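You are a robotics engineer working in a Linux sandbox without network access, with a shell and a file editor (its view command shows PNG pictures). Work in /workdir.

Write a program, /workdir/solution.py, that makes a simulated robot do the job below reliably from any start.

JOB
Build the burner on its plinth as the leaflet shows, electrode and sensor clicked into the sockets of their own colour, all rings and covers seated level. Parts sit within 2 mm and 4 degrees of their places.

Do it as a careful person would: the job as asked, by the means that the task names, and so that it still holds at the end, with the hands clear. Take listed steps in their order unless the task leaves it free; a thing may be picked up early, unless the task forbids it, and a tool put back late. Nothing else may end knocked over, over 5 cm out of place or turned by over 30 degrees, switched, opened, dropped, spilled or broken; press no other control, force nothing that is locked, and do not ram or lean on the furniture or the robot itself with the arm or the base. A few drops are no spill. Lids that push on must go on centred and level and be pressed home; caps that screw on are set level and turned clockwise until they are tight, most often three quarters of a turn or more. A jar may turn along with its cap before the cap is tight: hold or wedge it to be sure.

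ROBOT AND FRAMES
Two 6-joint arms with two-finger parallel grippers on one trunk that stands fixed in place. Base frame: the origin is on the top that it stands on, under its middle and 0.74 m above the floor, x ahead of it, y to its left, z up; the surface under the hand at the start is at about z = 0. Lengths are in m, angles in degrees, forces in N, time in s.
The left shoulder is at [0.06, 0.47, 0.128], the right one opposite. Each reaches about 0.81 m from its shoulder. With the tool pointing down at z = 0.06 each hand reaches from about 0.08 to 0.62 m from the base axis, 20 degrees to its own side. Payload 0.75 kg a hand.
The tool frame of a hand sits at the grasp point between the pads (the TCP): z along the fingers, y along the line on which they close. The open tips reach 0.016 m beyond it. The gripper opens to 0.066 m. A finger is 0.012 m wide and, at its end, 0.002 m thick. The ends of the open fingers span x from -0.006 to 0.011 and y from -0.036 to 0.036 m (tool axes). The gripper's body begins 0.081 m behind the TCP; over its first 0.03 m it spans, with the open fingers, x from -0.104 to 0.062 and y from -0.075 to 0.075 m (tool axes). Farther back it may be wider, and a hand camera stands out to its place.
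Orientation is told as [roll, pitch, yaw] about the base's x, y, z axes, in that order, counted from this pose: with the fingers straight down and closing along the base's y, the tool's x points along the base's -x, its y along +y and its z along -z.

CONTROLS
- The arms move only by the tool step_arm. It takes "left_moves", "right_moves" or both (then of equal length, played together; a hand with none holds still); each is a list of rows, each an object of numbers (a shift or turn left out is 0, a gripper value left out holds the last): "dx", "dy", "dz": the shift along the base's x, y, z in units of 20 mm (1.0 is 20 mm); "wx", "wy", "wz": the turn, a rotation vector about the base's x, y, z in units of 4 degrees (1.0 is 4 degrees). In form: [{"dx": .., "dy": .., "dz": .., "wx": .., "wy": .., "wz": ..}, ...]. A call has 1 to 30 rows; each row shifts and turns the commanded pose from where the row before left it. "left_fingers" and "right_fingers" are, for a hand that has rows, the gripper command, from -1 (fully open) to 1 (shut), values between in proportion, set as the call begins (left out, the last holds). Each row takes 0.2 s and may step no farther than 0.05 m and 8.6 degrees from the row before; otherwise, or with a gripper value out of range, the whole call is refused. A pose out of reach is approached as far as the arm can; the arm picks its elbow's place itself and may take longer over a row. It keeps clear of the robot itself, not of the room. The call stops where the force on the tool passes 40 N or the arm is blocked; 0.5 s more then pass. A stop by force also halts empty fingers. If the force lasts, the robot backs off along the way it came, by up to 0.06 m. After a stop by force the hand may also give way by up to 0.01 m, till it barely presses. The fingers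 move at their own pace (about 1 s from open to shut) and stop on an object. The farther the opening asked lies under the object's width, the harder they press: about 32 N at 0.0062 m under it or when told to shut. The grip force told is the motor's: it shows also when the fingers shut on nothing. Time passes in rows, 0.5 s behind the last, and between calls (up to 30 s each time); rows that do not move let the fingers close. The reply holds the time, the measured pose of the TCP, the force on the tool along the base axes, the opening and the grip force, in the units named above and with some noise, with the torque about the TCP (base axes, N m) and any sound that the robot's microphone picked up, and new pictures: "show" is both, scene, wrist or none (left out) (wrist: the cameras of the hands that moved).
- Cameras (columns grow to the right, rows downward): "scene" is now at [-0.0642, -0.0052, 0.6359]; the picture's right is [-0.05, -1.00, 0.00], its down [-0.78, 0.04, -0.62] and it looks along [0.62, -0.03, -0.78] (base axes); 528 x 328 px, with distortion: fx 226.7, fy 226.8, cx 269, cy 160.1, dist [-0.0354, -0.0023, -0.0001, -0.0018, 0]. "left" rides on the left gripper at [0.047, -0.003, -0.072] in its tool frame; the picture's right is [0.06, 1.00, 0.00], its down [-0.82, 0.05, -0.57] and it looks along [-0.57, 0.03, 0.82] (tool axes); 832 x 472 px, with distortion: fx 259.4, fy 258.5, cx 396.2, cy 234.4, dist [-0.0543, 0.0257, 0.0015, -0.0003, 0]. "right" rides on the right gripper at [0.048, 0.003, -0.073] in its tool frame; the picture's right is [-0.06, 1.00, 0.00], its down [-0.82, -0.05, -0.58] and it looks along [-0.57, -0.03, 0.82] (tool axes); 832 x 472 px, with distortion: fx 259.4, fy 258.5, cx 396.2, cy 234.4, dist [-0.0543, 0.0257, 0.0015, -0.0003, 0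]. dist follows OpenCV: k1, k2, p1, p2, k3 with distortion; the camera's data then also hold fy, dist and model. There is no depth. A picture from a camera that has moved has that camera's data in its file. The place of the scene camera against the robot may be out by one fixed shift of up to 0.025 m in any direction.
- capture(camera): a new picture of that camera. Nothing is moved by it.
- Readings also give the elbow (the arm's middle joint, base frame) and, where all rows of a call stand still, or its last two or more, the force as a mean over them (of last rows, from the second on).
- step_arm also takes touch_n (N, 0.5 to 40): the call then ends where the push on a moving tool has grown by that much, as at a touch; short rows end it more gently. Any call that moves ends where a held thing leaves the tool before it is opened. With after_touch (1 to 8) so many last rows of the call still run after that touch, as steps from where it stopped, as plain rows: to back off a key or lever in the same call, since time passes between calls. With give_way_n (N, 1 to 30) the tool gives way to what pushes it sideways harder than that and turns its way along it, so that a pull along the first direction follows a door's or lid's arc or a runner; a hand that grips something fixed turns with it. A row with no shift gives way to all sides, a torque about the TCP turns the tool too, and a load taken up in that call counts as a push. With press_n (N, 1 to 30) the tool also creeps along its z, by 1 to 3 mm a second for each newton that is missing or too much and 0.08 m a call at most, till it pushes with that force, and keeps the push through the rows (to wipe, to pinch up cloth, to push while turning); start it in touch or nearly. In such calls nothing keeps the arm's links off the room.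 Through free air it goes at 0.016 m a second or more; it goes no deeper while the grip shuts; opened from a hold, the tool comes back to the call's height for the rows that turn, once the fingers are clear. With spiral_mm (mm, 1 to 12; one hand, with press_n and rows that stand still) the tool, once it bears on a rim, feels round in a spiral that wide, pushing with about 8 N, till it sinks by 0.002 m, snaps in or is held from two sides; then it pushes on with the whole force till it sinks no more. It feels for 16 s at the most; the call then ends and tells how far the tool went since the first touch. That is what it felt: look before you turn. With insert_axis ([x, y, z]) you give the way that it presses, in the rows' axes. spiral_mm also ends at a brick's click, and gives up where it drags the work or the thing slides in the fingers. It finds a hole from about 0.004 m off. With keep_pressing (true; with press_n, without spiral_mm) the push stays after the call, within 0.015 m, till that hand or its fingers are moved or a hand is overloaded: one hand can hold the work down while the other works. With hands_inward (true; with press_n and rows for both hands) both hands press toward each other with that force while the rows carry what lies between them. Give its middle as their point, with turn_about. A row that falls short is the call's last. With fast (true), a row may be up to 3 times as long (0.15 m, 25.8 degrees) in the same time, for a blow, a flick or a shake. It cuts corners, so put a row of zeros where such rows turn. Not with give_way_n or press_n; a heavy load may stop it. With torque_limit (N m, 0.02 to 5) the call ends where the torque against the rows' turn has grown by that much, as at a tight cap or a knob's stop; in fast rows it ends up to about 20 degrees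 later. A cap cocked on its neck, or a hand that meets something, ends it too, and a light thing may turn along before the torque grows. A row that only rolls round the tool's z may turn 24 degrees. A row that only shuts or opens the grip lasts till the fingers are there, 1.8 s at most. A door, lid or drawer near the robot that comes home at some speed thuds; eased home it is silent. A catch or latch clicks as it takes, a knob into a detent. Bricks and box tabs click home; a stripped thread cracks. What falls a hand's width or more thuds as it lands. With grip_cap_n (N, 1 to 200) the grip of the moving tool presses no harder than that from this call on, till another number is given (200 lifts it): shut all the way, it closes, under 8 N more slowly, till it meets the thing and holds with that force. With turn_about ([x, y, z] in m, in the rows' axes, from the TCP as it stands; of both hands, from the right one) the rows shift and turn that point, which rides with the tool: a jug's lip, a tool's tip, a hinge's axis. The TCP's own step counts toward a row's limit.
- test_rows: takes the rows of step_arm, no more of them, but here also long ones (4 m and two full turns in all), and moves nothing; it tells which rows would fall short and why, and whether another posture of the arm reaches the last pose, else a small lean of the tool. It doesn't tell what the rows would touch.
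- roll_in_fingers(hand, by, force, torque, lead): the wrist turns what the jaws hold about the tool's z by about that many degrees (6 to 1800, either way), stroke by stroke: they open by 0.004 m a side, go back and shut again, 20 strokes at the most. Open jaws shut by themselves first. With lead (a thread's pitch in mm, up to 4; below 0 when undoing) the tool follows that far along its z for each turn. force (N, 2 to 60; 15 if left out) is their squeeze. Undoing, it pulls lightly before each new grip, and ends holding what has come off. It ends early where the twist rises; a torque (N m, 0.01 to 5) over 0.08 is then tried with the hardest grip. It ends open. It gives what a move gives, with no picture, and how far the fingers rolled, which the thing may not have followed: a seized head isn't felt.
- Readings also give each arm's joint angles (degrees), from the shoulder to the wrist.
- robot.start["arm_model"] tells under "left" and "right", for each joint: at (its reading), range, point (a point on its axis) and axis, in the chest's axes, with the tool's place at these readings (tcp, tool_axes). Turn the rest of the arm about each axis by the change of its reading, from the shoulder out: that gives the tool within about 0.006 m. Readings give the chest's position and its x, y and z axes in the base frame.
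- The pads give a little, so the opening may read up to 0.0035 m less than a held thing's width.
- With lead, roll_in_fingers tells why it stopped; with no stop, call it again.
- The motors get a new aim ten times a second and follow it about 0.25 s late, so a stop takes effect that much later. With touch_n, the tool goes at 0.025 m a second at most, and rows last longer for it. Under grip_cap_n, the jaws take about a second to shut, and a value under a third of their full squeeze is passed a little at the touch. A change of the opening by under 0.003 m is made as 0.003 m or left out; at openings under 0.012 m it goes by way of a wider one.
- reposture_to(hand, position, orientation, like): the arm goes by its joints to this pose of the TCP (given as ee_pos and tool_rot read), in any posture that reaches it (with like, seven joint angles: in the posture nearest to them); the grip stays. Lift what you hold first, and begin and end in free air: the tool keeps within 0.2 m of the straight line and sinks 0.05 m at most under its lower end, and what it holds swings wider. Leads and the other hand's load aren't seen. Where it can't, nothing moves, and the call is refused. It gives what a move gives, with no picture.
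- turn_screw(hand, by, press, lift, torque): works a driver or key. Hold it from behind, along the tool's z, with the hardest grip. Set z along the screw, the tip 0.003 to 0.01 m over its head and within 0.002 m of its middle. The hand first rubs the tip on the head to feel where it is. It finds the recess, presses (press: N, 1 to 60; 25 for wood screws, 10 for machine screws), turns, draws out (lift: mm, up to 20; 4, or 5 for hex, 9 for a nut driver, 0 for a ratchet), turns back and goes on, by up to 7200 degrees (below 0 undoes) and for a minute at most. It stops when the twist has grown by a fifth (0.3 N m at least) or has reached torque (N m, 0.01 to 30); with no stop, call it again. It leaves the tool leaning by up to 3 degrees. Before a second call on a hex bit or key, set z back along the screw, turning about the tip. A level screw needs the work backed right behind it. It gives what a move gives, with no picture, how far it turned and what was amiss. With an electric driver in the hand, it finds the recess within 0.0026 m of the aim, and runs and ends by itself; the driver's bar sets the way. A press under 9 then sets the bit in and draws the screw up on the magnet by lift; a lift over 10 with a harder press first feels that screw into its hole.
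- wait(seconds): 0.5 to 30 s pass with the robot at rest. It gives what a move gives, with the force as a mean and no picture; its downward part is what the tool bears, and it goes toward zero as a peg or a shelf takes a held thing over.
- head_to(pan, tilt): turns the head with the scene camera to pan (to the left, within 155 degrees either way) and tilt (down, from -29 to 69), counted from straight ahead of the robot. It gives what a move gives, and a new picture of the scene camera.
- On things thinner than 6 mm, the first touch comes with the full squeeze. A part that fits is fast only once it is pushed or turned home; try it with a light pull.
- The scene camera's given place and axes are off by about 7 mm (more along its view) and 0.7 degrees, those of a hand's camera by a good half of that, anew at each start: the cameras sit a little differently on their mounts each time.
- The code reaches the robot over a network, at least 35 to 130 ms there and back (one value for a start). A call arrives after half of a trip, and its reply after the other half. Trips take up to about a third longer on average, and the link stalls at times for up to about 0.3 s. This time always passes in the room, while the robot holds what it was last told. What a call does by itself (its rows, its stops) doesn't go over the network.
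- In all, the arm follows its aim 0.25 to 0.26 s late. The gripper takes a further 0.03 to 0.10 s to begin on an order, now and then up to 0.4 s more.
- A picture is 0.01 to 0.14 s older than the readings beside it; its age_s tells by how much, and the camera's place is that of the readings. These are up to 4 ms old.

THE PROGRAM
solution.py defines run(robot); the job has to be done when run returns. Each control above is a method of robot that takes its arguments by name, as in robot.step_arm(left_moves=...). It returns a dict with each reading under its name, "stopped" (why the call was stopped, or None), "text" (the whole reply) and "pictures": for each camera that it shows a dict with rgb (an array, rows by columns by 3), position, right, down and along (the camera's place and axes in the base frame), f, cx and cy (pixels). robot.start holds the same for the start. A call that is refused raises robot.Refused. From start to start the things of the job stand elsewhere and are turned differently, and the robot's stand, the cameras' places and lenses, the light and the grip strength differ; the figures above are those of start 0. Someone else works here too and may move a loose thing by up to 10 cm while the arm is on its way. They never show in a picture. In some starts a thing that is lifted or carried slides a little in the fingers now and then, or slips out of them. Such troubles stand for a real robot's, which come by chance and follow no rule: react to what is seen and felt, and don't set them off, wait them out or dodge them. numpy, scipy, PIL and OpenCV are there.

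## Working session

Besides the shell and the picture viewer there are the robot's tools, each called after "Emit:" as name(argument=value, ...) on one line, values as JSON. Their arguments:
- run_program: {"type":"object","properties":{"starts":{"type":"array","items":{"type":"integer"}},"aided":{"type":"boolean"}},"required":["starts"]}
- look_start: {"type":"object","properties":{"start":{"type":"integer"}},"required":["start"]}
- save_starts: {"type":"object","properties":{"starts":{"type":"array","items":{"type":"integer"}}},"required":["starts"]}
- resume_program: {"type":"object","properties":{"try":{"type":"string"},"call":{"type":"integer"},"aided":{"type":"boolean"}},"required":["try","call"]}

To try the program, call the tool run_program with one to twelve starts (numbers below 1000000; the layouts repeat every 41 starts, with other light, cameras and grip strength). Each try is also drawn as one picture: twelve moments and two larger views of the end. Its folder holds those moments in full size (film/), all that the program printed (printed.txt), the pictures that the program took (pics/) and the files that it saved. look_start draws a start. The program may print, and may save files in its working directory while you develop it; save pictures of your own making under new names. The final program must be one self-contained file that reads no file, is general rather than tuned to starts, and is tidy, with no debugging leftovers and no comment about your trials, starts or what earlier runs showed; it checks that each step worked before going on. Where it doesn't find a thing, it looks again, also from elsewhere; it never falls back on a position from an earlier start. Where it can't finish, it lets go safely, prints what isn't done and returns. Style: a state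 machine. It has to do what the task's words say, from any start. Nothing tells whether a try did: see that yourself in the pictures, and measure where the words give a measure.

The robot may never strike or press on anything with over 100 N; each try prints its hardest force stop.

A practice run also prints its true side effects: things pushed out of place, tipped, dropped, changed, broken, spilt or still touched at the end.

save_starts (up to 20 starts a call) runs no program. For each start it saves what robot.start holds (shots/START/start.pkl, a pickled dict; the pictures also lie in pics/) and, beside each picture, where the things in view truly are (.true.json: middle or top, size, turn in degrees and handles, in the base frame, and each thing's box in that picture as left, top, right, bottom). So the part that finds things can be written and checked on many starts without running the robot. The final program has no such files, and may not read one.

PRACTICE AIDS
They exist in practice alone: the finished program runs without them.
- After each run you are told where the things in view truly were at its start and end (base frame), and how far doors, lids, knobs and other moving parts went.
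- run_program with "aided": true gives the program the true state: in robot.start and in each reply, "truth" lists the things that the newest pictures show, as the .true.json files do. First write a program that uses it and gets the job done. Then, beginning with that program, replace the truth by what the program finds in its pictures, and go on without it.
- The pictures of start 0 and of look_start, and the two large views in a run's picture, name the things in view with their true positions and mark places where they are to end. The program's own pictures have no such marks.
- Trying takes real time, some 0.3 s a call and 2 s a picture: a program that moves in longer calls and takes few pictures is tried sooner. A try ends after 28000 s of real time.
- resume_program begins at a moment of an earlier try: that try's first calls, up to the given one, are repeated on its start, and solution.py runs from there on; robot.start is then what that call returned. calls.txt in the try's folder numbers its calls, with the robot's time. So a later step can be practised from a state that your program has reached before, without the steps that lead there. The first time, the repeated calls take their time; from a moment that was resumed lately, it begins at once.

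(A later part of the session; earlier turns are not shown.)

View /workdir/v/a.png

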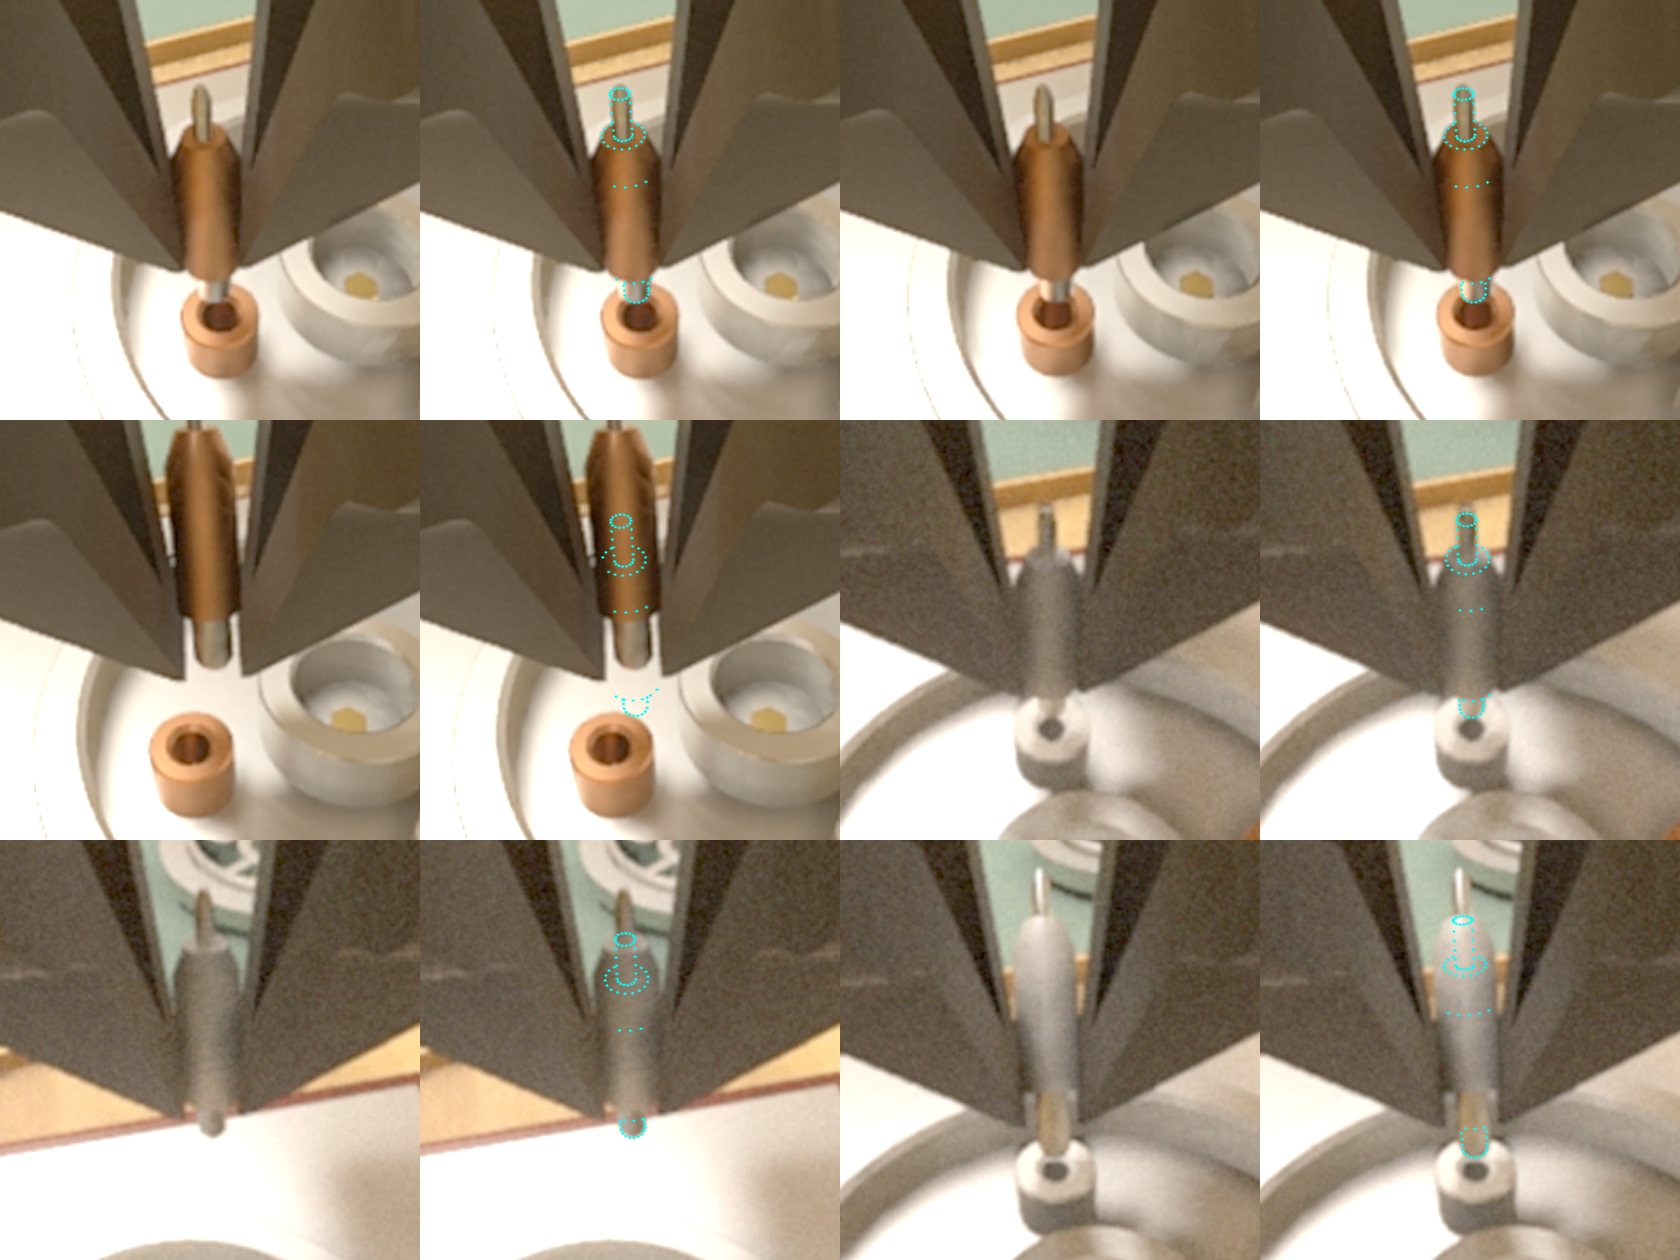

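```bash
cd /workdir && wc -l src/*.py && cat src/j_job.py
```

```text
   89 src/a_math.py
   94 src/b_shape.py
   57 src/c_parts.py
  246 src/d_view.py
  281 src/e_arm.py
  169 src/f_bench.py
   91 src/g_part.py
  151 src/h_table.py
   92 src/i_plan.py
  386 src/j_job.py
 1656 total


# ---------------------------------------------------------------- the job

class Hold:
    """A part in a hand: its frame in the tool's, as last measured, and as it was taken or has slid since."""

    def __init__(self, arm, part, grip):
        self.arm, self.part, self.taken_from = arm, part, part.frame
        pad = pose(PAD)
        miss = gap(inverse(arm.tool()) @ part.frame @ grip @ pad, pad)
        not_centred_by_fingers = miss * (1, 0, 1, 0, 1, 0)
        self.frame = self.gripped = nudged(pad, not_centred_by_fingers) @ inverse(grip @ pad)

    def holds(self):
        return -4 * MM < self.arm.opening - self.part.width < 3 * MM

    def check(self):
        if not self.holds():
            raise Trouble('it is not between the fingers')

    def place(self):
        return self.arm.tool() @ self.frame

    def tool_for(self, frame):
        return frame @ inverse(self.frame)

    def measure(self, view):
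        """Measure how it sits in the fingers; it may have slid down, swivelled between them or tipped."""
        self.check()
        views, shape = [view.seen_from(self.arm.tool(view.joints))], self.part.shape
        spread, down = [0.6 * MM] * 3 + [2 * DEG] * 3, -UP @ self.arm.tool()[:3, :3]
        tips = np.arange(-8, 9, 2) if self.part.grip_point[1] else [0]
        turns = [(np.cross((0, 1, 0), down) * tip + (0, swivel, 0)) * DEG for tip in tips for swivel in range(-15, 16, 3)]
        frames = np.array([pose(PAD + down * slide * MM, turn(turned)) @ pose(-PAD) @ self.gripped
                           for turned in turns for slide in np.arange(-3, 10.1, 1)])
        seen, slid = fit(shape, self.gripped, views, spread), best_fit(shape, frames, views, spread)
        trace('hold', round(seen.match, 2), seen.count, fmt(gap(seen.frame, self.gripped)), 'slid', round(slid.match, 2), fmt(gap(slid.frame, self.gripped)))
        if slid.match > seen.match + 0.08:
            seen, self.gripped = slid, slid.frame
        self.frame = seen.frame
        trace_draw(views, shape, seen.frame)


class Job:
    """The state machine: each state is a method that returns the next one, or raises Trouble."""

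    MOST_SETBACKS = 8

    def __init__(self, robot):
        self.robot = robot
        self.bench = Bench(robot)
        self.table = Table(self.bench)
        self.calibrated = False
        self.part = self.arm = self.hold = None
        self.plinth = self.seat = None
        self.setbacks = 0

    def run(self):
        state = self.calibrate
        while state:
            trace('==', state.__name__, self.part and self.part.name)
            try:
                state = state()
            except (Trouble, self.robot.Refused) as trouble:
                trace('TROUBLE', trouble)
                print(f'{self.part.name if self.part else "setting up"}: {trouble}')
                self.setbacks += 1
                if state in (self.give_up, self.finish):
                    state = self.finish if state == self.give_up else None
                elif self.setbacks > self.MOST_SETBACKS:
                    state = self.give_up
                else:
                    state = self.survey if self.calibrated else self.calibrate
        missing = [part.name for part in self.table.parts if not part.placed]
        print('Not done: ' + ', '.join(missing) if missing else 'The burner is built.')

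    # ---- finding things

    def calibrate(self):
        self.bench.calibrate()
        self.table.assign_sockets()
        self.calibrated = True
        return self.survey

    def survey(self):
        """Find the plinth and, unless a part is in hand, all that is still loose."""
        bench, table = self.bench, self.table
        if self.hold and not self.hold.holds():
            self.hold = None
        if self.hold and self.arm.latched:
            return self.release
        views = []
        for arm in sorted(bench.arms, key=lambda arm: arm is not self.arm):
            bench.park(arm)
        for arm in bench.arms:
            if not (self.hold and arm is self.arm):
                views += bench.survey(arm, 0.03 * (self.setbacks % 3 - (self.setbacks > 0)))
        table.find_plinth(views)
        if self.hold:
            return self.bring
        table.find_fixtures(views)
        table.search_all(views)
        return self.choose

    def choose(self):
        part = self.part = self.table.next_part()
        if part is None:
            return self.finish
        if part.frame is None:
            part.not_at.clear()
            raise Trouble('it was not found')
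        self.arm = plan_grasps(self.table, part)[0][0]
        self.plinth, self.seat = self.bench.plinth, pose(part.seat)
        on_seat = np.linalg.norm(self.offset(part.frame)[:3]) < 4 * MM
        return self.verify if on_seat else self.inspect

    def inspect(self):
        """Measure from close by how the part lies."""
        part, table = self.part, self.table
        place = part.middle()
        part.not_at.append(place)
        views = table.cluttered(self.bench.look_round(self.arm, place))
        seen = part.examine(place, table.floors(part, place), views, 9 * MM)
        trace('inspect', round(seen.match, 2), seen.tint, (part.middle(seen.frame) - place) / MM, seen.frame[:3, 3], round(tilt_of(seen.frame) / DEG, 1))
        trace_draw(views, part.shape, seen.frame)
        if seen.match < 0.25:
            raise Trouble('it is not where it was seen')
        part.frame = seen.frame
        part.not_at.pop()
        return self.grasp

    # ---- taking a part

    def backed_off(self, tool):
        """The tool's pose drawn back till the fingers are clear of the part."""
        part = self.part
        return tool @ pose(-UP * (part.shape.height - part.grip_point[2] + 14 * MM))

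    def pick_grasp(self):
        """The best grasp that the robot can get to, trying one arm before the other."""
        plans = plan_grasps(self.table, self.part)
        for arm in sorted(self.bench.arms, key=lambda arm: arm is not plans[0][0]):
            for _, grip, opening in [plan for plan in plans if plan[0] is arm][:25]:
                self.bench.make_way(arm)
                goal = self.part.frame @ grip
                if arm.allows(shifted(self.backed_off(goal), UP * 0.04), self.backed_off(goal), goal):
                    return arm, grip, opening
        raise Trouble('it is out of reach')

    def grasp(self):
        part = self.part
        arm, grip, opening = self.pick_grasp()
        self.arm = arm
        above = self.backed_off(part.frame @ grip)
        arm.swing(shifted(above, UP * 0.04), **arm.fingers(opening))
        views = [arm.look()]
        arm.glide(above, 6 * MM)
        views = self.table.cluttered(views + [arm.look()])
        seen = part.refine(part.frame, views)
        last = part.confirm(seen.frame, views[1:], [0.3 * MM] * 3 + [0.3 * DEG] * 3, FINE)
        trace('last look', round(seen.match, 2), round(last.match, 2), seen.tint, fmt(gap(seen.frame, part.frame)))
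        trace_draw(views, part.shape, seen.frame)
        if min(seen.match, last.match) < 0.22:
            raise Trouble('it was moved')
        part.frame = seen.frame
        self.reach_round(part.frame @ grip)
        hold = Hold(arm, part, grip)
        arm.latched = False
        arm.grip(0)
        if not hold.holds():
            arm.grip(opening)
            arm.glide(above)
            hold.check()
        self.hold = hold
        return self.lift

    def reach_round(self, goal):
        """Bring the open fingers down round the part; if they end too far off, draw back and aim anew."""
        arm, miss = self.arm, np.zeros(3)
        for _ in range(4):
            arm.glide(self.backed_off(shifted(goal, miss)), 6 * MM)
            arm.glide(shifted(goal, miss + UP * MM), 5 * MM)
            if arm.tool()[2, 3] < goal[2, 3] + 6 * MM:
                arm.hover(np.eye(4), goal[2, 3])
            error = gap(goal, arm.tool())
            trace('reach', fmt(error))
            if np.linalg.norm(error[:2]) < 2 * MM and abs(error[2]) < 1.8 * MM:
                return
            miss = miss + 0.7 * error[:3].clip(-3 * MM, 3 * MM)
        arm.glide(self.backed_off(goal), 6 * MM)
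        raise Trouble('the fingers do not get round it')

    def lift(self):
        arm = self.arm
        start = arm.tool()
        arm.glide(shifted(start, UP * 0.015), 4 * MM, in_touch=True)
        self.hold.check()
        arm.glide(shifted(start, UP * (self.table.travel_height() - self.part.frame[2, 3])))
        self.hold.measure(arm.look())
        return self.bring

    # ---- setting it in its place

    def target(self, height):
        """The part's pose straight over its seat, with its foot at that height."""
        return self.plinth @ shifted(self.seat, UP * (height - self.seat[2, 3]))

    def offset(self, frame):
        """A pose of the part against its seat, in the plinth's axes."""
        return gap(inverse(self.plinth) @ frame, self.seat)

    def measure_plinth(self, views, place):
        """Measure the plinth in these pictures, in which the part is at that place."""
        views = [view.behind((self.part.shape, place), (self.table.burner(), self.plinth)) for view in views]
        seen = best_fit(self.table.core(), around(self.plinth, grid(5 * MM, MM)), views, [3 * MM, 3 * MM, MM] + [0.5 * DEG] * 3, 2)
        trace('plinth', round(seen.match, 2), seen.count, fmt(gap(seen.frame, self.plinth)))
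        trace_draw(views, self.table.core(), seen.frame, self.seat[:3, 3])
        if seen.match < 0.25:
            raise Trouble('the plinth was moved')
        self.plinth = seen.frame
        self.bench.plinth = level_pose(*seen.frame[:2, 3], 0, yaw_of(seen.frame))

    def look_at_both(self):
        view = self.arm.look()
        self.hold.measure(view)
        self.measure_plinth([view], self.hold.place())

    def bring(self):
        arm, part, hold = self.arm, self.part, self.hold
        self.bench.make_way(arm)
        self.plinth = self.bench.plinth
        for self.seat in plan_seats(self.table, part, arm, hold.frame)[:60:3]:
            above = hold.tool_for(self.target(self.table.travel_height()))
            if arm.allows(above, hold.tool_for(self.target(part.seat[2]))):
                arm.swing(above)
                self.look_at_both()
                return self.align
        raise Trouble('its place is out of reach')

    def steer(self, height):
        self.arm.steer(self.target(height), self.hold.frame, (1.2 if self.part.shape is HEAD else 6) * DEG)

    def align(self):
        """Come down to just over the part's place, and centre it there."""
        arm, part, hold = self.arm, self.part, self.hold
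        entering = arm.solve(hold.tool_for(self.target(part.entry)), arm.joints)[0]
        for height in (30 * MM, 17 * MM):
            arm.glide(arm.tool(arm.dipped(hold.frame, part.clear + height, entering)), 6 * MM)
        arm.hover(hold.frame, self.target(part.clear + 6 * MM)[2, 3])
        arm.ease_shoulder()
        self.look_at_both()
        for _ in range(2):
            self.steer(part.entry)
            expected = self.offset(hold.place())
            self.look_at_both()
            if np.linalg.norm((self.offset(hold.place()) - expected)[:2]) < 0.6 * MM:
                break
        trace('aligned', fmt(self.offset(hold.place())))
        return self.insert

    def left_to_go(self):
        return self.offset(self.hold.place())[2]

    def insert(self):
        arm, part, hold = self.arm, self.part, self.hold
        home = self.target(part.seat[2] - 3 * MM)
        if part.shape is HEAD:
            arm.dip(hold.frame, self.target(part.entry - 4 * MM)[2, 3])
            trace('dipped', fmt(self.offset(hold.place())), arm.force)
            arm.glide(hold.tool_for(home), 2 * MM, in_touch=True)
        else:
            arm.dip(hold.frame, home[2, 3])
        trace('inserted', fmt(self.offset(hold.place())), arm.force)
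        if self.left_to_go() > 3.5 * MM and part.shape in (PIN, TUBE):
            arm.feel_in(14 if part.shape is PIN else 8)
            trace('felt', fmt(self.offset(hold.place())), arm.force)
        for _ in range(2):
            if MM < self.left_to_go() < 10 * MM and not arm.latched:
                arm.lower_shoulder(0.45 * DEG)
                trace('nudged', fmt(self.offset(hold.place())), arm.force)
        if part.shape is PIN:
            return self.click if arm.latched or self.left_to_go() < 5 * MM else self.withdraw
        return self.centre

    def is_down(self, offset, slack=0.0):
        return offset[2] < 1.7 * MM + slack and np.hypot(*offset[3:5]) * self.part.shape.radius < 2.5 * MM + slack

    def centre(self):
        """See that the part is down, and centre it within its play."""
        self.arm.ease_shoulder()
        self.look_at_both()
        offset = self.offset(self.hold.place())
        trace('in', fmt(offset))
        if not self.is_down(offset, MM):
            return self.withdraw
        if self.part.loose and np.hypot(*offset[:2]) > 0.8 * MM:
            self.steer(self.part.seat[2] + offset[2])
        return self.release

    def click(self):
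        """Press a pin harder and harder till its latch is heard."""
        arm = self.arm
        for _ in range(8):
            if arm.latched or arm.force[2] > 32:
                break
            arm.press(3.5)
            trace('pressed', fmt(self.offset(self.hold.place())), arm.force)
        if not arm.latched:
            arm.feel_in(16)
            trace('felt', fmt(self.offset(self.hold.place())), arm.force)
        return self.release if arm.latched else self.withdraw

    def withdraw(self):
        """The part did not go home: lift it off for another try."""
        arm = self.arm
        arm.relax()
        arm.glide(shifted(arm.tool(), UP * (self.part.clear + 0.02 - self.hold.place()[2, 3])), 4 * MM, in_touch=True)
        self.setbacks += 1
        if self.setbacks > self.MOST_SETBACKS:
            raise Trouble('it does not go home')
        self.look_at_both()
        return self.align

    def let_go(self):
        arm = self.arm
        arm.relax()
        trace('relaxed', fmt(self.offset(self.hold.place())), arm.force)
        arm.grip(Room(self.table, self.part).openings(arm.tool()[None], self.part.width)[0][0])
        trace('let go', fmt(self.offset(self.hold.place())), arm.force)
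        self.hold = None
        arm.rise(8 * MM)
        arm.glide(self.backed_off(arm.tool()), 6 * MM)

    def release(self):
        self.part.placed = self.part.shape is PIN
        self.let_go()
        return self.verify

    def verify(self):
        """Measure where the part has come to sit; if that is not good enough, it is taken again."""
        part, seat = self.part, self.plinth @ self.seat
        views = self.bench.look_round(self.arm, part.middle(seat))
        self.measure_plinth(views, seat)
        if not part.placed:
            views = [view.behind((self.table.burner(), self.plinth)) for view in views]
            jolts = around(self.plinth @ self.seat, grid(3 * MM, 1.5 * MM, 3 * MM, 1.5 * MM), grid(6 * DEG, 3 * DEG))
            seen = part.confirm(best_fit(part.shape, jolts, views, [2 * MM] * 3 + [3 * DEG] * 3).frame, views, [MM] * 3 + [DEG] * 3, FINE)
            offset = self.offset(seen.frame)
            level = fit(part.shape, self.plinth @ shifted(self.seat, offset[:3]), views, [MM] * 3 + [0.2 * DEG] * 3)
            aside = np.hypot(*self.offset(level.frame)[:2])
            trace('verify', round(seen.match, 2), seen.tint, fmt(offset), 'level', round(level.match, 2), self.offset(level.frame)[:3] / MM)
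            trace_draw(views, part.shape, seen.frame)
            part.frame = seen.frame
            if seen.match < 0.25:
                raise Trouble('it is not on its seat')
            if part.shape is PIN or not self.is_down(offset) or aside > (1.5 + 0.1 * self.setbacks) * MM:
                self.setbacks += 1
                if self.setbacks > self.MOST_SETBACKS:
                    raise Trouble('it does not sit well')
                return self.grasp
        part.placed, self.setbacks = True, 0
        return self.choose

    # ---- ending

    def give_up(self):
        """Put a part that is still in hand back where it was taken."""
        arm, hold = self.arm, self.hold
        if hold and hold.holds():
            self.bench.park(arm)
            for height in (self.table.travel_height(), 0.04, 0.025):
                arm.swing(hold.tool_for(shifted(hold.taken_from, UP * height)))
            arm.hover(hold.frame, hold.taken_from[2, 3] + 0.015)
            arm.steer(shifted(hold.taken_from, UP * 5 * MM), hold.frame, 6 * DEG)
            arm.dip(hold.frame, hold.taken_from[2, 3] - 2 * MM)
            self.let_go()
        return self.finish

    def finish(self):
        for arm in sorted(self.bench.arms, key=lambda arm: arm is not self.arm):
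            self.bench.park(arm)


def run(robot):
    Job(robot).run()
```

```bash
cd /workdir && cat src/e_arm.py
```

```text
# ---------------------------------------------------------------- the arms

class Trouble(Exception):
    """A step did not work out."""


class Arm:
    """One arm with its gripper and camera. Poses are true ones, as far as base, offsets, flange and mount are known.

    The joints are soft and sticky: each stays put while its aim is within PLAY of it, and a small step
    ends within SCATTER of where it should. STIFFNESS is in N m per radian.
    """

    JOINTS = [0, 1, 3, 4, 5, 6]
    SHOULDER = np.eye(6)[1]
    PLAY = np.array([0.2, 1.2, 0.35, 0.2, 0.2, 0.2]) * DEG
    SCATTER = np.array([0.05, 0, 0, 0.1, 0.15, 0.15]) * DEG
    STIFFNESS = np.array([230.0, 230.0, 450.0, 130.0, 130.0, 130.0])
    LOWEST = np.array([-160, -95, 18, -120, 25, -165]) * DEG
    HIGHEST = np.array([160, 66, 165, 120, 122, 165]) * DEG

    def __init__(self, robot, side):
        self.robot, self.side = robot, side
        self.sign = 1 if side == 'left' else -1
        model, chest = robot.start['arm_model'][side], np.array(robot.start['chest position'])
        self.model_joints = np.array(model['at'])[self.JOINTS] * DEG
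        self.model_tool = pose(np.array(model['tcp']) + chest, squared_up(model['tool_axes']))
        self.pivots = np.array(model['point'])[self.JOINTS] + chest
        self.axes = unit(np.array(model['axis'])[self.JOINTS])
        self.set_errors(np.zeros(18))
        self.latched, self.drag = False, 0.0
        self.read(robot.start)
        self.nominal_mount = inverse(self.reading) @ View(robot.start['pictures'][side]).frame
        self.mount = self.nominal_mount
        self.aim = self.joints
        self.command = pose(self.reading[:3, 3], FINGERS_DOWN)
        self.sag = gap(self.reading, self.command)

    def set_errors(self, errors):
        """Take these errors of the joints' readings, of the flange's pose and of the base's pose, six each."""
        self.errors, self.offsets = errors, errors[:6]
        self.flange = nudged(np.eye(4), errors[6:12])
        self.base = nudged(pose(self.pivots[0]), errors[12:]) @ pose(-self.pivots[0])

    def kinematics(self, joints):
        """The tool's frame as the motors tell it, and its Jacobian, for one or many sets of joint angles."""
        frame = np.broadcast_to(np.eye(4), joints.shape[:-1] + (4, 4))
        axes, pivots = [], []
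        for axis, pivot, angle in zip(self.axes, self.pivots, np.moveaxis(joints - self.model_joints, -1, 0)):
            axes.append(frame[..., :3, :3] @ axis)
            pivots.append(frame[..., :3, :3] @ pivot + frame[..., :3, 3])
            twist = pose(np.cross(pivot, axis), cross_matrix(axis)) - np.diag([0, 0, 0, 1])
            angle = angle[..., None, None]
            frame = frame @ (np.eye(4) + np.sin(angle) * twist + (1 - np.cos(angle)) * (twist @ twist))
        frame = frame @ self.model_tool
        axes, levers = np.stack(axes, -2), frame[..., None, :3, 3] - np.stack(pivots, -2)
        return frame, np.swapaxes(np.concatenate([np.cross(axes, levers), axes], -1), -1, -2)

    def tool(self, joints=None):
        return self.base @ self.kinematics((self.joints if joints is None else joints) + self.offsets)[0] @ self.flange

    def heading(self, places):
        return np.arctan2(places[..., 1] - self.pivots[0, 1], places[..., 0] - self.pivots[0, 0])

    def solve(self, goals, seeds=None):
        """Joint angles for one or many tool poses, and by how much they keep inside the limits (below 0: no way)."""
        goals = inverse(self.base) @ np.asarray(goals) @ inverse(self.flange)
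        joints = seeds
        if seeds is None:
            heading = self.heading(goals[..., :3, 3])
            joints = np.zeros(heading.shape + (6,)) + np.array([0, 15, 75, 0, 80, 0]) * DEG
            joints[..., 0] = heading * self.axes[0, 2]
            roll = wrap(heading - np.arctan2(-goals[..., 0, 1], goals[..., 1, 1]))
            joints[..., 5] = roll * self.axes[0, 2]
        for _ in range(20):
            frames, jacobians = self.kinematics(joints + self.offsets)
            errors = gap(goals, frames)
            reached = np.abs(errors).max(-1) < 1e-5
            if reached.all():
                break
            transposed = np.swapaxes(jacobians, -1, -2)
            steps = np.linalg.solve(transposed @ jacobians + 1e-6 * np.eye(6), transposed @ errors[..., None])[..., 0]
            joints = joints + steps / np.maximum(1, np.abs(steps).max(-1, keepdims=True) / 0.3)
        joints = wrap(joints)
        return joints, np.where(reached, np.minimum(joints - self.LOWEST, self.HIGHEST - joints).min(-1), -1.0)

    def read(self, reply):
        """Take in a reply; the joint angles are refined by the tool's pose, which is told more finely."""
        turned = Rotation.from_euler('xyz', reply[self.side + '_tool_rot'], degrees=True).as_matrix()
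        self.reading = pose(reply[self.side + '_ee_pos'], turned @ FINGERS_DOWN)
        self.opening = reply[self.side + '_opening']
        self.force = np.array(reply[self.side + '_contact_force'])
        for sound in re.findall(r'snap|pop', ' '.join(re.findall(r'heard:.*', reply.get('text', '')))):
            self.latched = sound == 'snap'
        trace('heard', re.findall(r'heard:.*', reply.get('text', ''))) if 'heard' in reply.get('text', '') else None
        joints = np.array(reply[self.side + '_joint angles'])[self.JOINTS] * DEG
        frame, jacobian = self.kinematics(joints)
        weights = np.array([10.0] * 3 + [1.0] * 3)
        self.joints = joints + np.linalg.lstsq(np.vstack([jacobian * weights[:, None], np.eye(6)]),
                                               np.r_[gap(self.reading, frame) * weights, np.zeros(6)], rcond=None)[0]

    def rows_to(self, aims, split=True):
        """The rows that take the joints' aim through the given ones, and the command that they end on."""
        rows, command = [], self.command
        for frame in self.kinematics(np.array(aims))[0]:
            step = gap(nudged(frame, -self.sag), command)
            command = nudged(command, step)
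            count = int(max(np.linalg.norm(step[:3]) / 0.049, np.linalg.norm(step[3:]) / (8.4 * DEG))) * split + 1
            row = np.r_[step[:3] / 0.02, step[3:] / (4 * DEG)] / count
            rows += [dict(zip(('dx', 'dy', 'dz', 'wx', 'wy', 'wz'), row.tolist()))] * count
        return rows, command

    def send(self, aims, in_touch=False, **options):
        """Play the aims. In free air, what the joints then lag behind by more than their play is put down to sag."""
        rows, command = self.rows_to(aims)
        for first in range(0, len(rows), 30):
            last = first + 30 >= len(rows)
            reply = self.robot.step_arm(**{self.side + '_moves': rows[first:first + 30]}, **(options if last else {}))
            self.read(reply)
            if reply['stopped'] or 'out of reach' in reply['text']:
                trace('!!', reply['stopped'], [line[:200] for line in reply['text'].split('\n') if 'reach' in line])
                self.command, self.aim = self.reading, self.joints + np.linalg.solve(self.kinematics(self.joints)[1], self.sag)
                if in_touch or np.linalg.norm(gap(self.tool(aims[-1]), self.tool())[:3]) < 0.015:
                    return reply
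                raise Trouble('the arm was stopped on its way')
        self.command, self.aim = command, np.array(aims[-1])
        if not in_touch:
            self.aim = self.joints + np.clip(self.aim - self.joints, -self.PLAY, self.PLAY)
            self.sag = gap(self.kinematics(self.aim)[0], self.command)
        return reply

    def led(self, path):
        """Aims that run ahead of a path of joint angles by the joints' play."""
        steps = np.diff(np.vstack([self.joints, path]), axis=0)
        return path + self.PLAY * np.clip(steps / (0.1 * DEG), -1, 1)

    def line_to(self, goal, start, stride):
        """Joint angles along the straight line from the start's joint angles to a tool pose."""
        origin = self.tool(start)
        way = gap(goal, origin)
        count = int(max(np.linalg.norm(way[:3]) / stride, np.linalg.norm(way[3:]) / (5 * DEG))) + 1
        frames = [nudged(origin, way * (i + 1) / count) for i in range(count)]
        return self.solve(frames, np.tile(start, (count, 1)))[0]

    def arc_to(self, goal, start):
        """Joint angles that swing from the start's to a tool pose, with the tool in a flat arch."""
        end, origin = self.solve(goal)[0], self.tool(start)
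        distance = np.linalg.norm(goal[:3, 3] - origin[:3, 3])
        count = int(max(distance / 0.03, np.abs(end - start).max() / (7 * DEG))) + 3
        shares = (1 - np.cos(np.pi * np.arange(1, count + 1) / count)) / 2
        path = start + np.outer(shares, end - start)
        frames = self.tool(path)
        arch = min(0.1 * distance, 0.02) * np.sin(np.pi * shares)
        frames[:, 2, 3] = origin[2, 3] + shares * (goal[2, 3] - origin[2, 3]) + arch
        arched, margins = self.solve(frames, path)
        return np.where(margins[:, None] > 0, arched, path)

    def glide(self, goal, stride=0.012, **options):
        return self.send(self.led(self.line_to(goal, self.joints, stride)), **options)

    def swing(self, goal, **options):
        reply = self.send(self.led(self.arc_to(goal, self.joints)), **options)
        trace('swing', self.side, fmt(gap(goal, self.tool())), 'q', np.round(self.joints / DEG))
        return reply

    def allows(self, *goals):
        """Whether the robot finds the way through these poses in reach and clear of itself."""
        path = self.arc_to(goals[0], self.joints)
        for goal in goals[1:]:
            path = np.vstack([path, self.line_to(goal, path[-1], 0.03)])
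        rows = self.rows_to(path[::-(len(path) // 30 + 1)][::-1], split=False)[0]
        text = self.robot.test_rows(**{self.side + '_moves': rows})['text']
        trace('allows', text) if 'fall short' in text else None
        return 'fall short' not in text

    def dipped(self, carried, height, joints=None):
        """The joint angles at which the shoulder alone brings a frame that rides with the tool to that height."""
        joints = self.joints if joints is None else joints
        for _ in range(4):
            place = (self.tool(joints) @ carried)[:3, 3]
            joints = joints + self.SHOULDER * (place[2] - height) / np.linalg.norm(place[:2] - self.pivots[0, :2])
        return joints

    def lower_shoulder(self, angle):
        count = int(abs(angle) / (0.3 * DEG)) + 1
        self.send([self.aim + self.SHOULDER * angle * (i + 1) / count for i in range(count)], in_touch=True)

    def ease_shoulder(self):
        """Take the shoulder's aim back into its play, so that it neither creeps on nor bears down."""
        self.send([np.where(self.SHOULDER, self.joints + self.drag - 0.8 * self.PLAY, self.aim)], in_touch=True)

    def hover(self, carried, height):
        """Come down to that height through free air by the shoulder alone; what it then lags by is its drag."""
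        for _ in range(5):
            way = (self.dipped(carried, height) - self.joints)[1]
            if way < 0.13 * DEG:
                break
            self.lower_shoulder(way)
        self.drag = (self.aim - self.joints)[1]
        trace('hover', round(((self.tool() @ carried)[2, 3] - height) / MM, 1), _, 'drag', round(self.drag / DEG, 2))

    def dip(self, carried, height):
        """From hovering go on down by the shoulder alone, so that the other joints stay as they are."""
        self.lower_shoulder((self.dipped(carried, height) - self.aim)[1] + self.drag)

    def rise(self, height):
        """Go up by about that much by the shoulder alone."""
        start = np.where(self.SHOULDER, self.joints - self.PLAY, self.aim)
        way = self.dipped(np.eye(4), self.tool()[2, 3] + height) - self.joints
        self.send([start + way * share for share in np.linspace(0, 1, 5)], in_touch=True)

    def steer(self, goal, carried, yaw_margin):
        """Turn base and wrist a little, so that a dip takes a frame that rides with the tool through the goal."""
        weights = 1 / np.array([0.6 * MM] * 3 + [1.3 * DEG, 1.3 * DEG, yaw_margin])
        trace_history = []
        for _ in range(7):
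            joints = self.dipped(carried, goal[2, 3])
            tool = self.tool(joints)
            error = gap(goal, tool @ carried) * weights
            trace_history.append((round(float(np.linalg.norm(error[:3]) * 0.6), 1), round(float(np.linalg.norm(error[3:])), 1)))
            jacobian = self.kinematics(joints + self.offsets)[1]
            jacobian[:3] -= cross_matrix(tool[:3, :3] @ carried[:3, 3]) @ jacobian[3:]
            step = self.sparing_step(jacobian * weights[:, None], error)
            if not step.any():
                break
            trace_history.append(''.join(map(str, np.flatnonzero(step))))
            lead = np.maximum((self.aim - self.joints) * np.sign(step), 0.7 * self.PLAY)
            self.send([np.where(step, self.joints + step + np.sign(step) * lead, self.aim)], in_touch=True)
        trace('steer', *trace_history, fmt(error / weights))

    def sparing_step(self, jacobian, error):
        """The step of base and wrist that leaves the least error, counting a cost for each joint that is moved."""
        costs = 0.25 + 0.5 * (jacobian ** 2).sum(0) * self.SCATTER ** 2
        choices = []
        for base, *wrist in itertools.product((False, True), repeat=4):
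            used = np.array([base, True, False, *wrist])
            step, columns = np.zeros(6), jacobian[:, used]
            step[used] = np.linalg.solve(columns.T @ columns + np.eye(used.sum()) * 0.03 / DEG ** 2, columns.T @ error)
            choices.append((((error - jacobian @ step) ** 2).sum() + costs[used].sum(), step))
        return min(choices, key=lambda choice: choice[0])[1] * (1 - self.SHOULDER)

    def press(self, force):
        """Aim the soft joints further on, so that the tool bears down harder by that force."""
        way = self.kinematics(self.joints)[1][:3].T @ (-force * UP) / self.STIFFNESS
        self.send([self.aim + way / 2, self.aim + way], in_touch=True)

    def feel_in(self, force):
        """Let the robot feel round for a hole under the tool and press into it."""
        self.send([self.aim] * 2, in_touch=True, press_n=force, spiral_mm=3, insert_axis=[0, 0, -1])

    def relax(self):
        self.send([(self.aim + self.joints) / 2, self.joints], in_touch=True)

    def fingers(self, width):
        return {self.side + '_fingers': float(np.clip(1 - 2 * width / WIDEST, -1, 1))}

    def grip(self, width):
        self.send([self.aim], in_touch=True, **self.fingers(width))
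        trace('grip', width, self.opening)

    def look(self):
        reply = self.send([self.aim], in_touch=True, show='wrist')
        view = View(reply['pictures'][self.side])
        view.arm, view.joints, view.opening = self, self.joints, self.opening
        self.place(view)
        trace_view(view)
        return view

    def place(self, view):
        """Give a picture of this hand its true camera frame, and mask the fingers in it."""
        view.frame = self.mount
        fingers = []
        for corners, outward in zip(finger_corners(view.opening), (1, -1)):
            pixels = view.pixels(corners * MM)
            edge = view.middle[0] + 1500 * outward
            fingers.append([(edge, pixels[0, 1] - 25), pixels[0] + (60 * outward, -5), *pixels,
                            4 * pixels[4] - 3 * pixels[3], (edge, 2000)])
        view.mask(fingers)
        view.frame = self.tool(view.joints) @ self.mount
```

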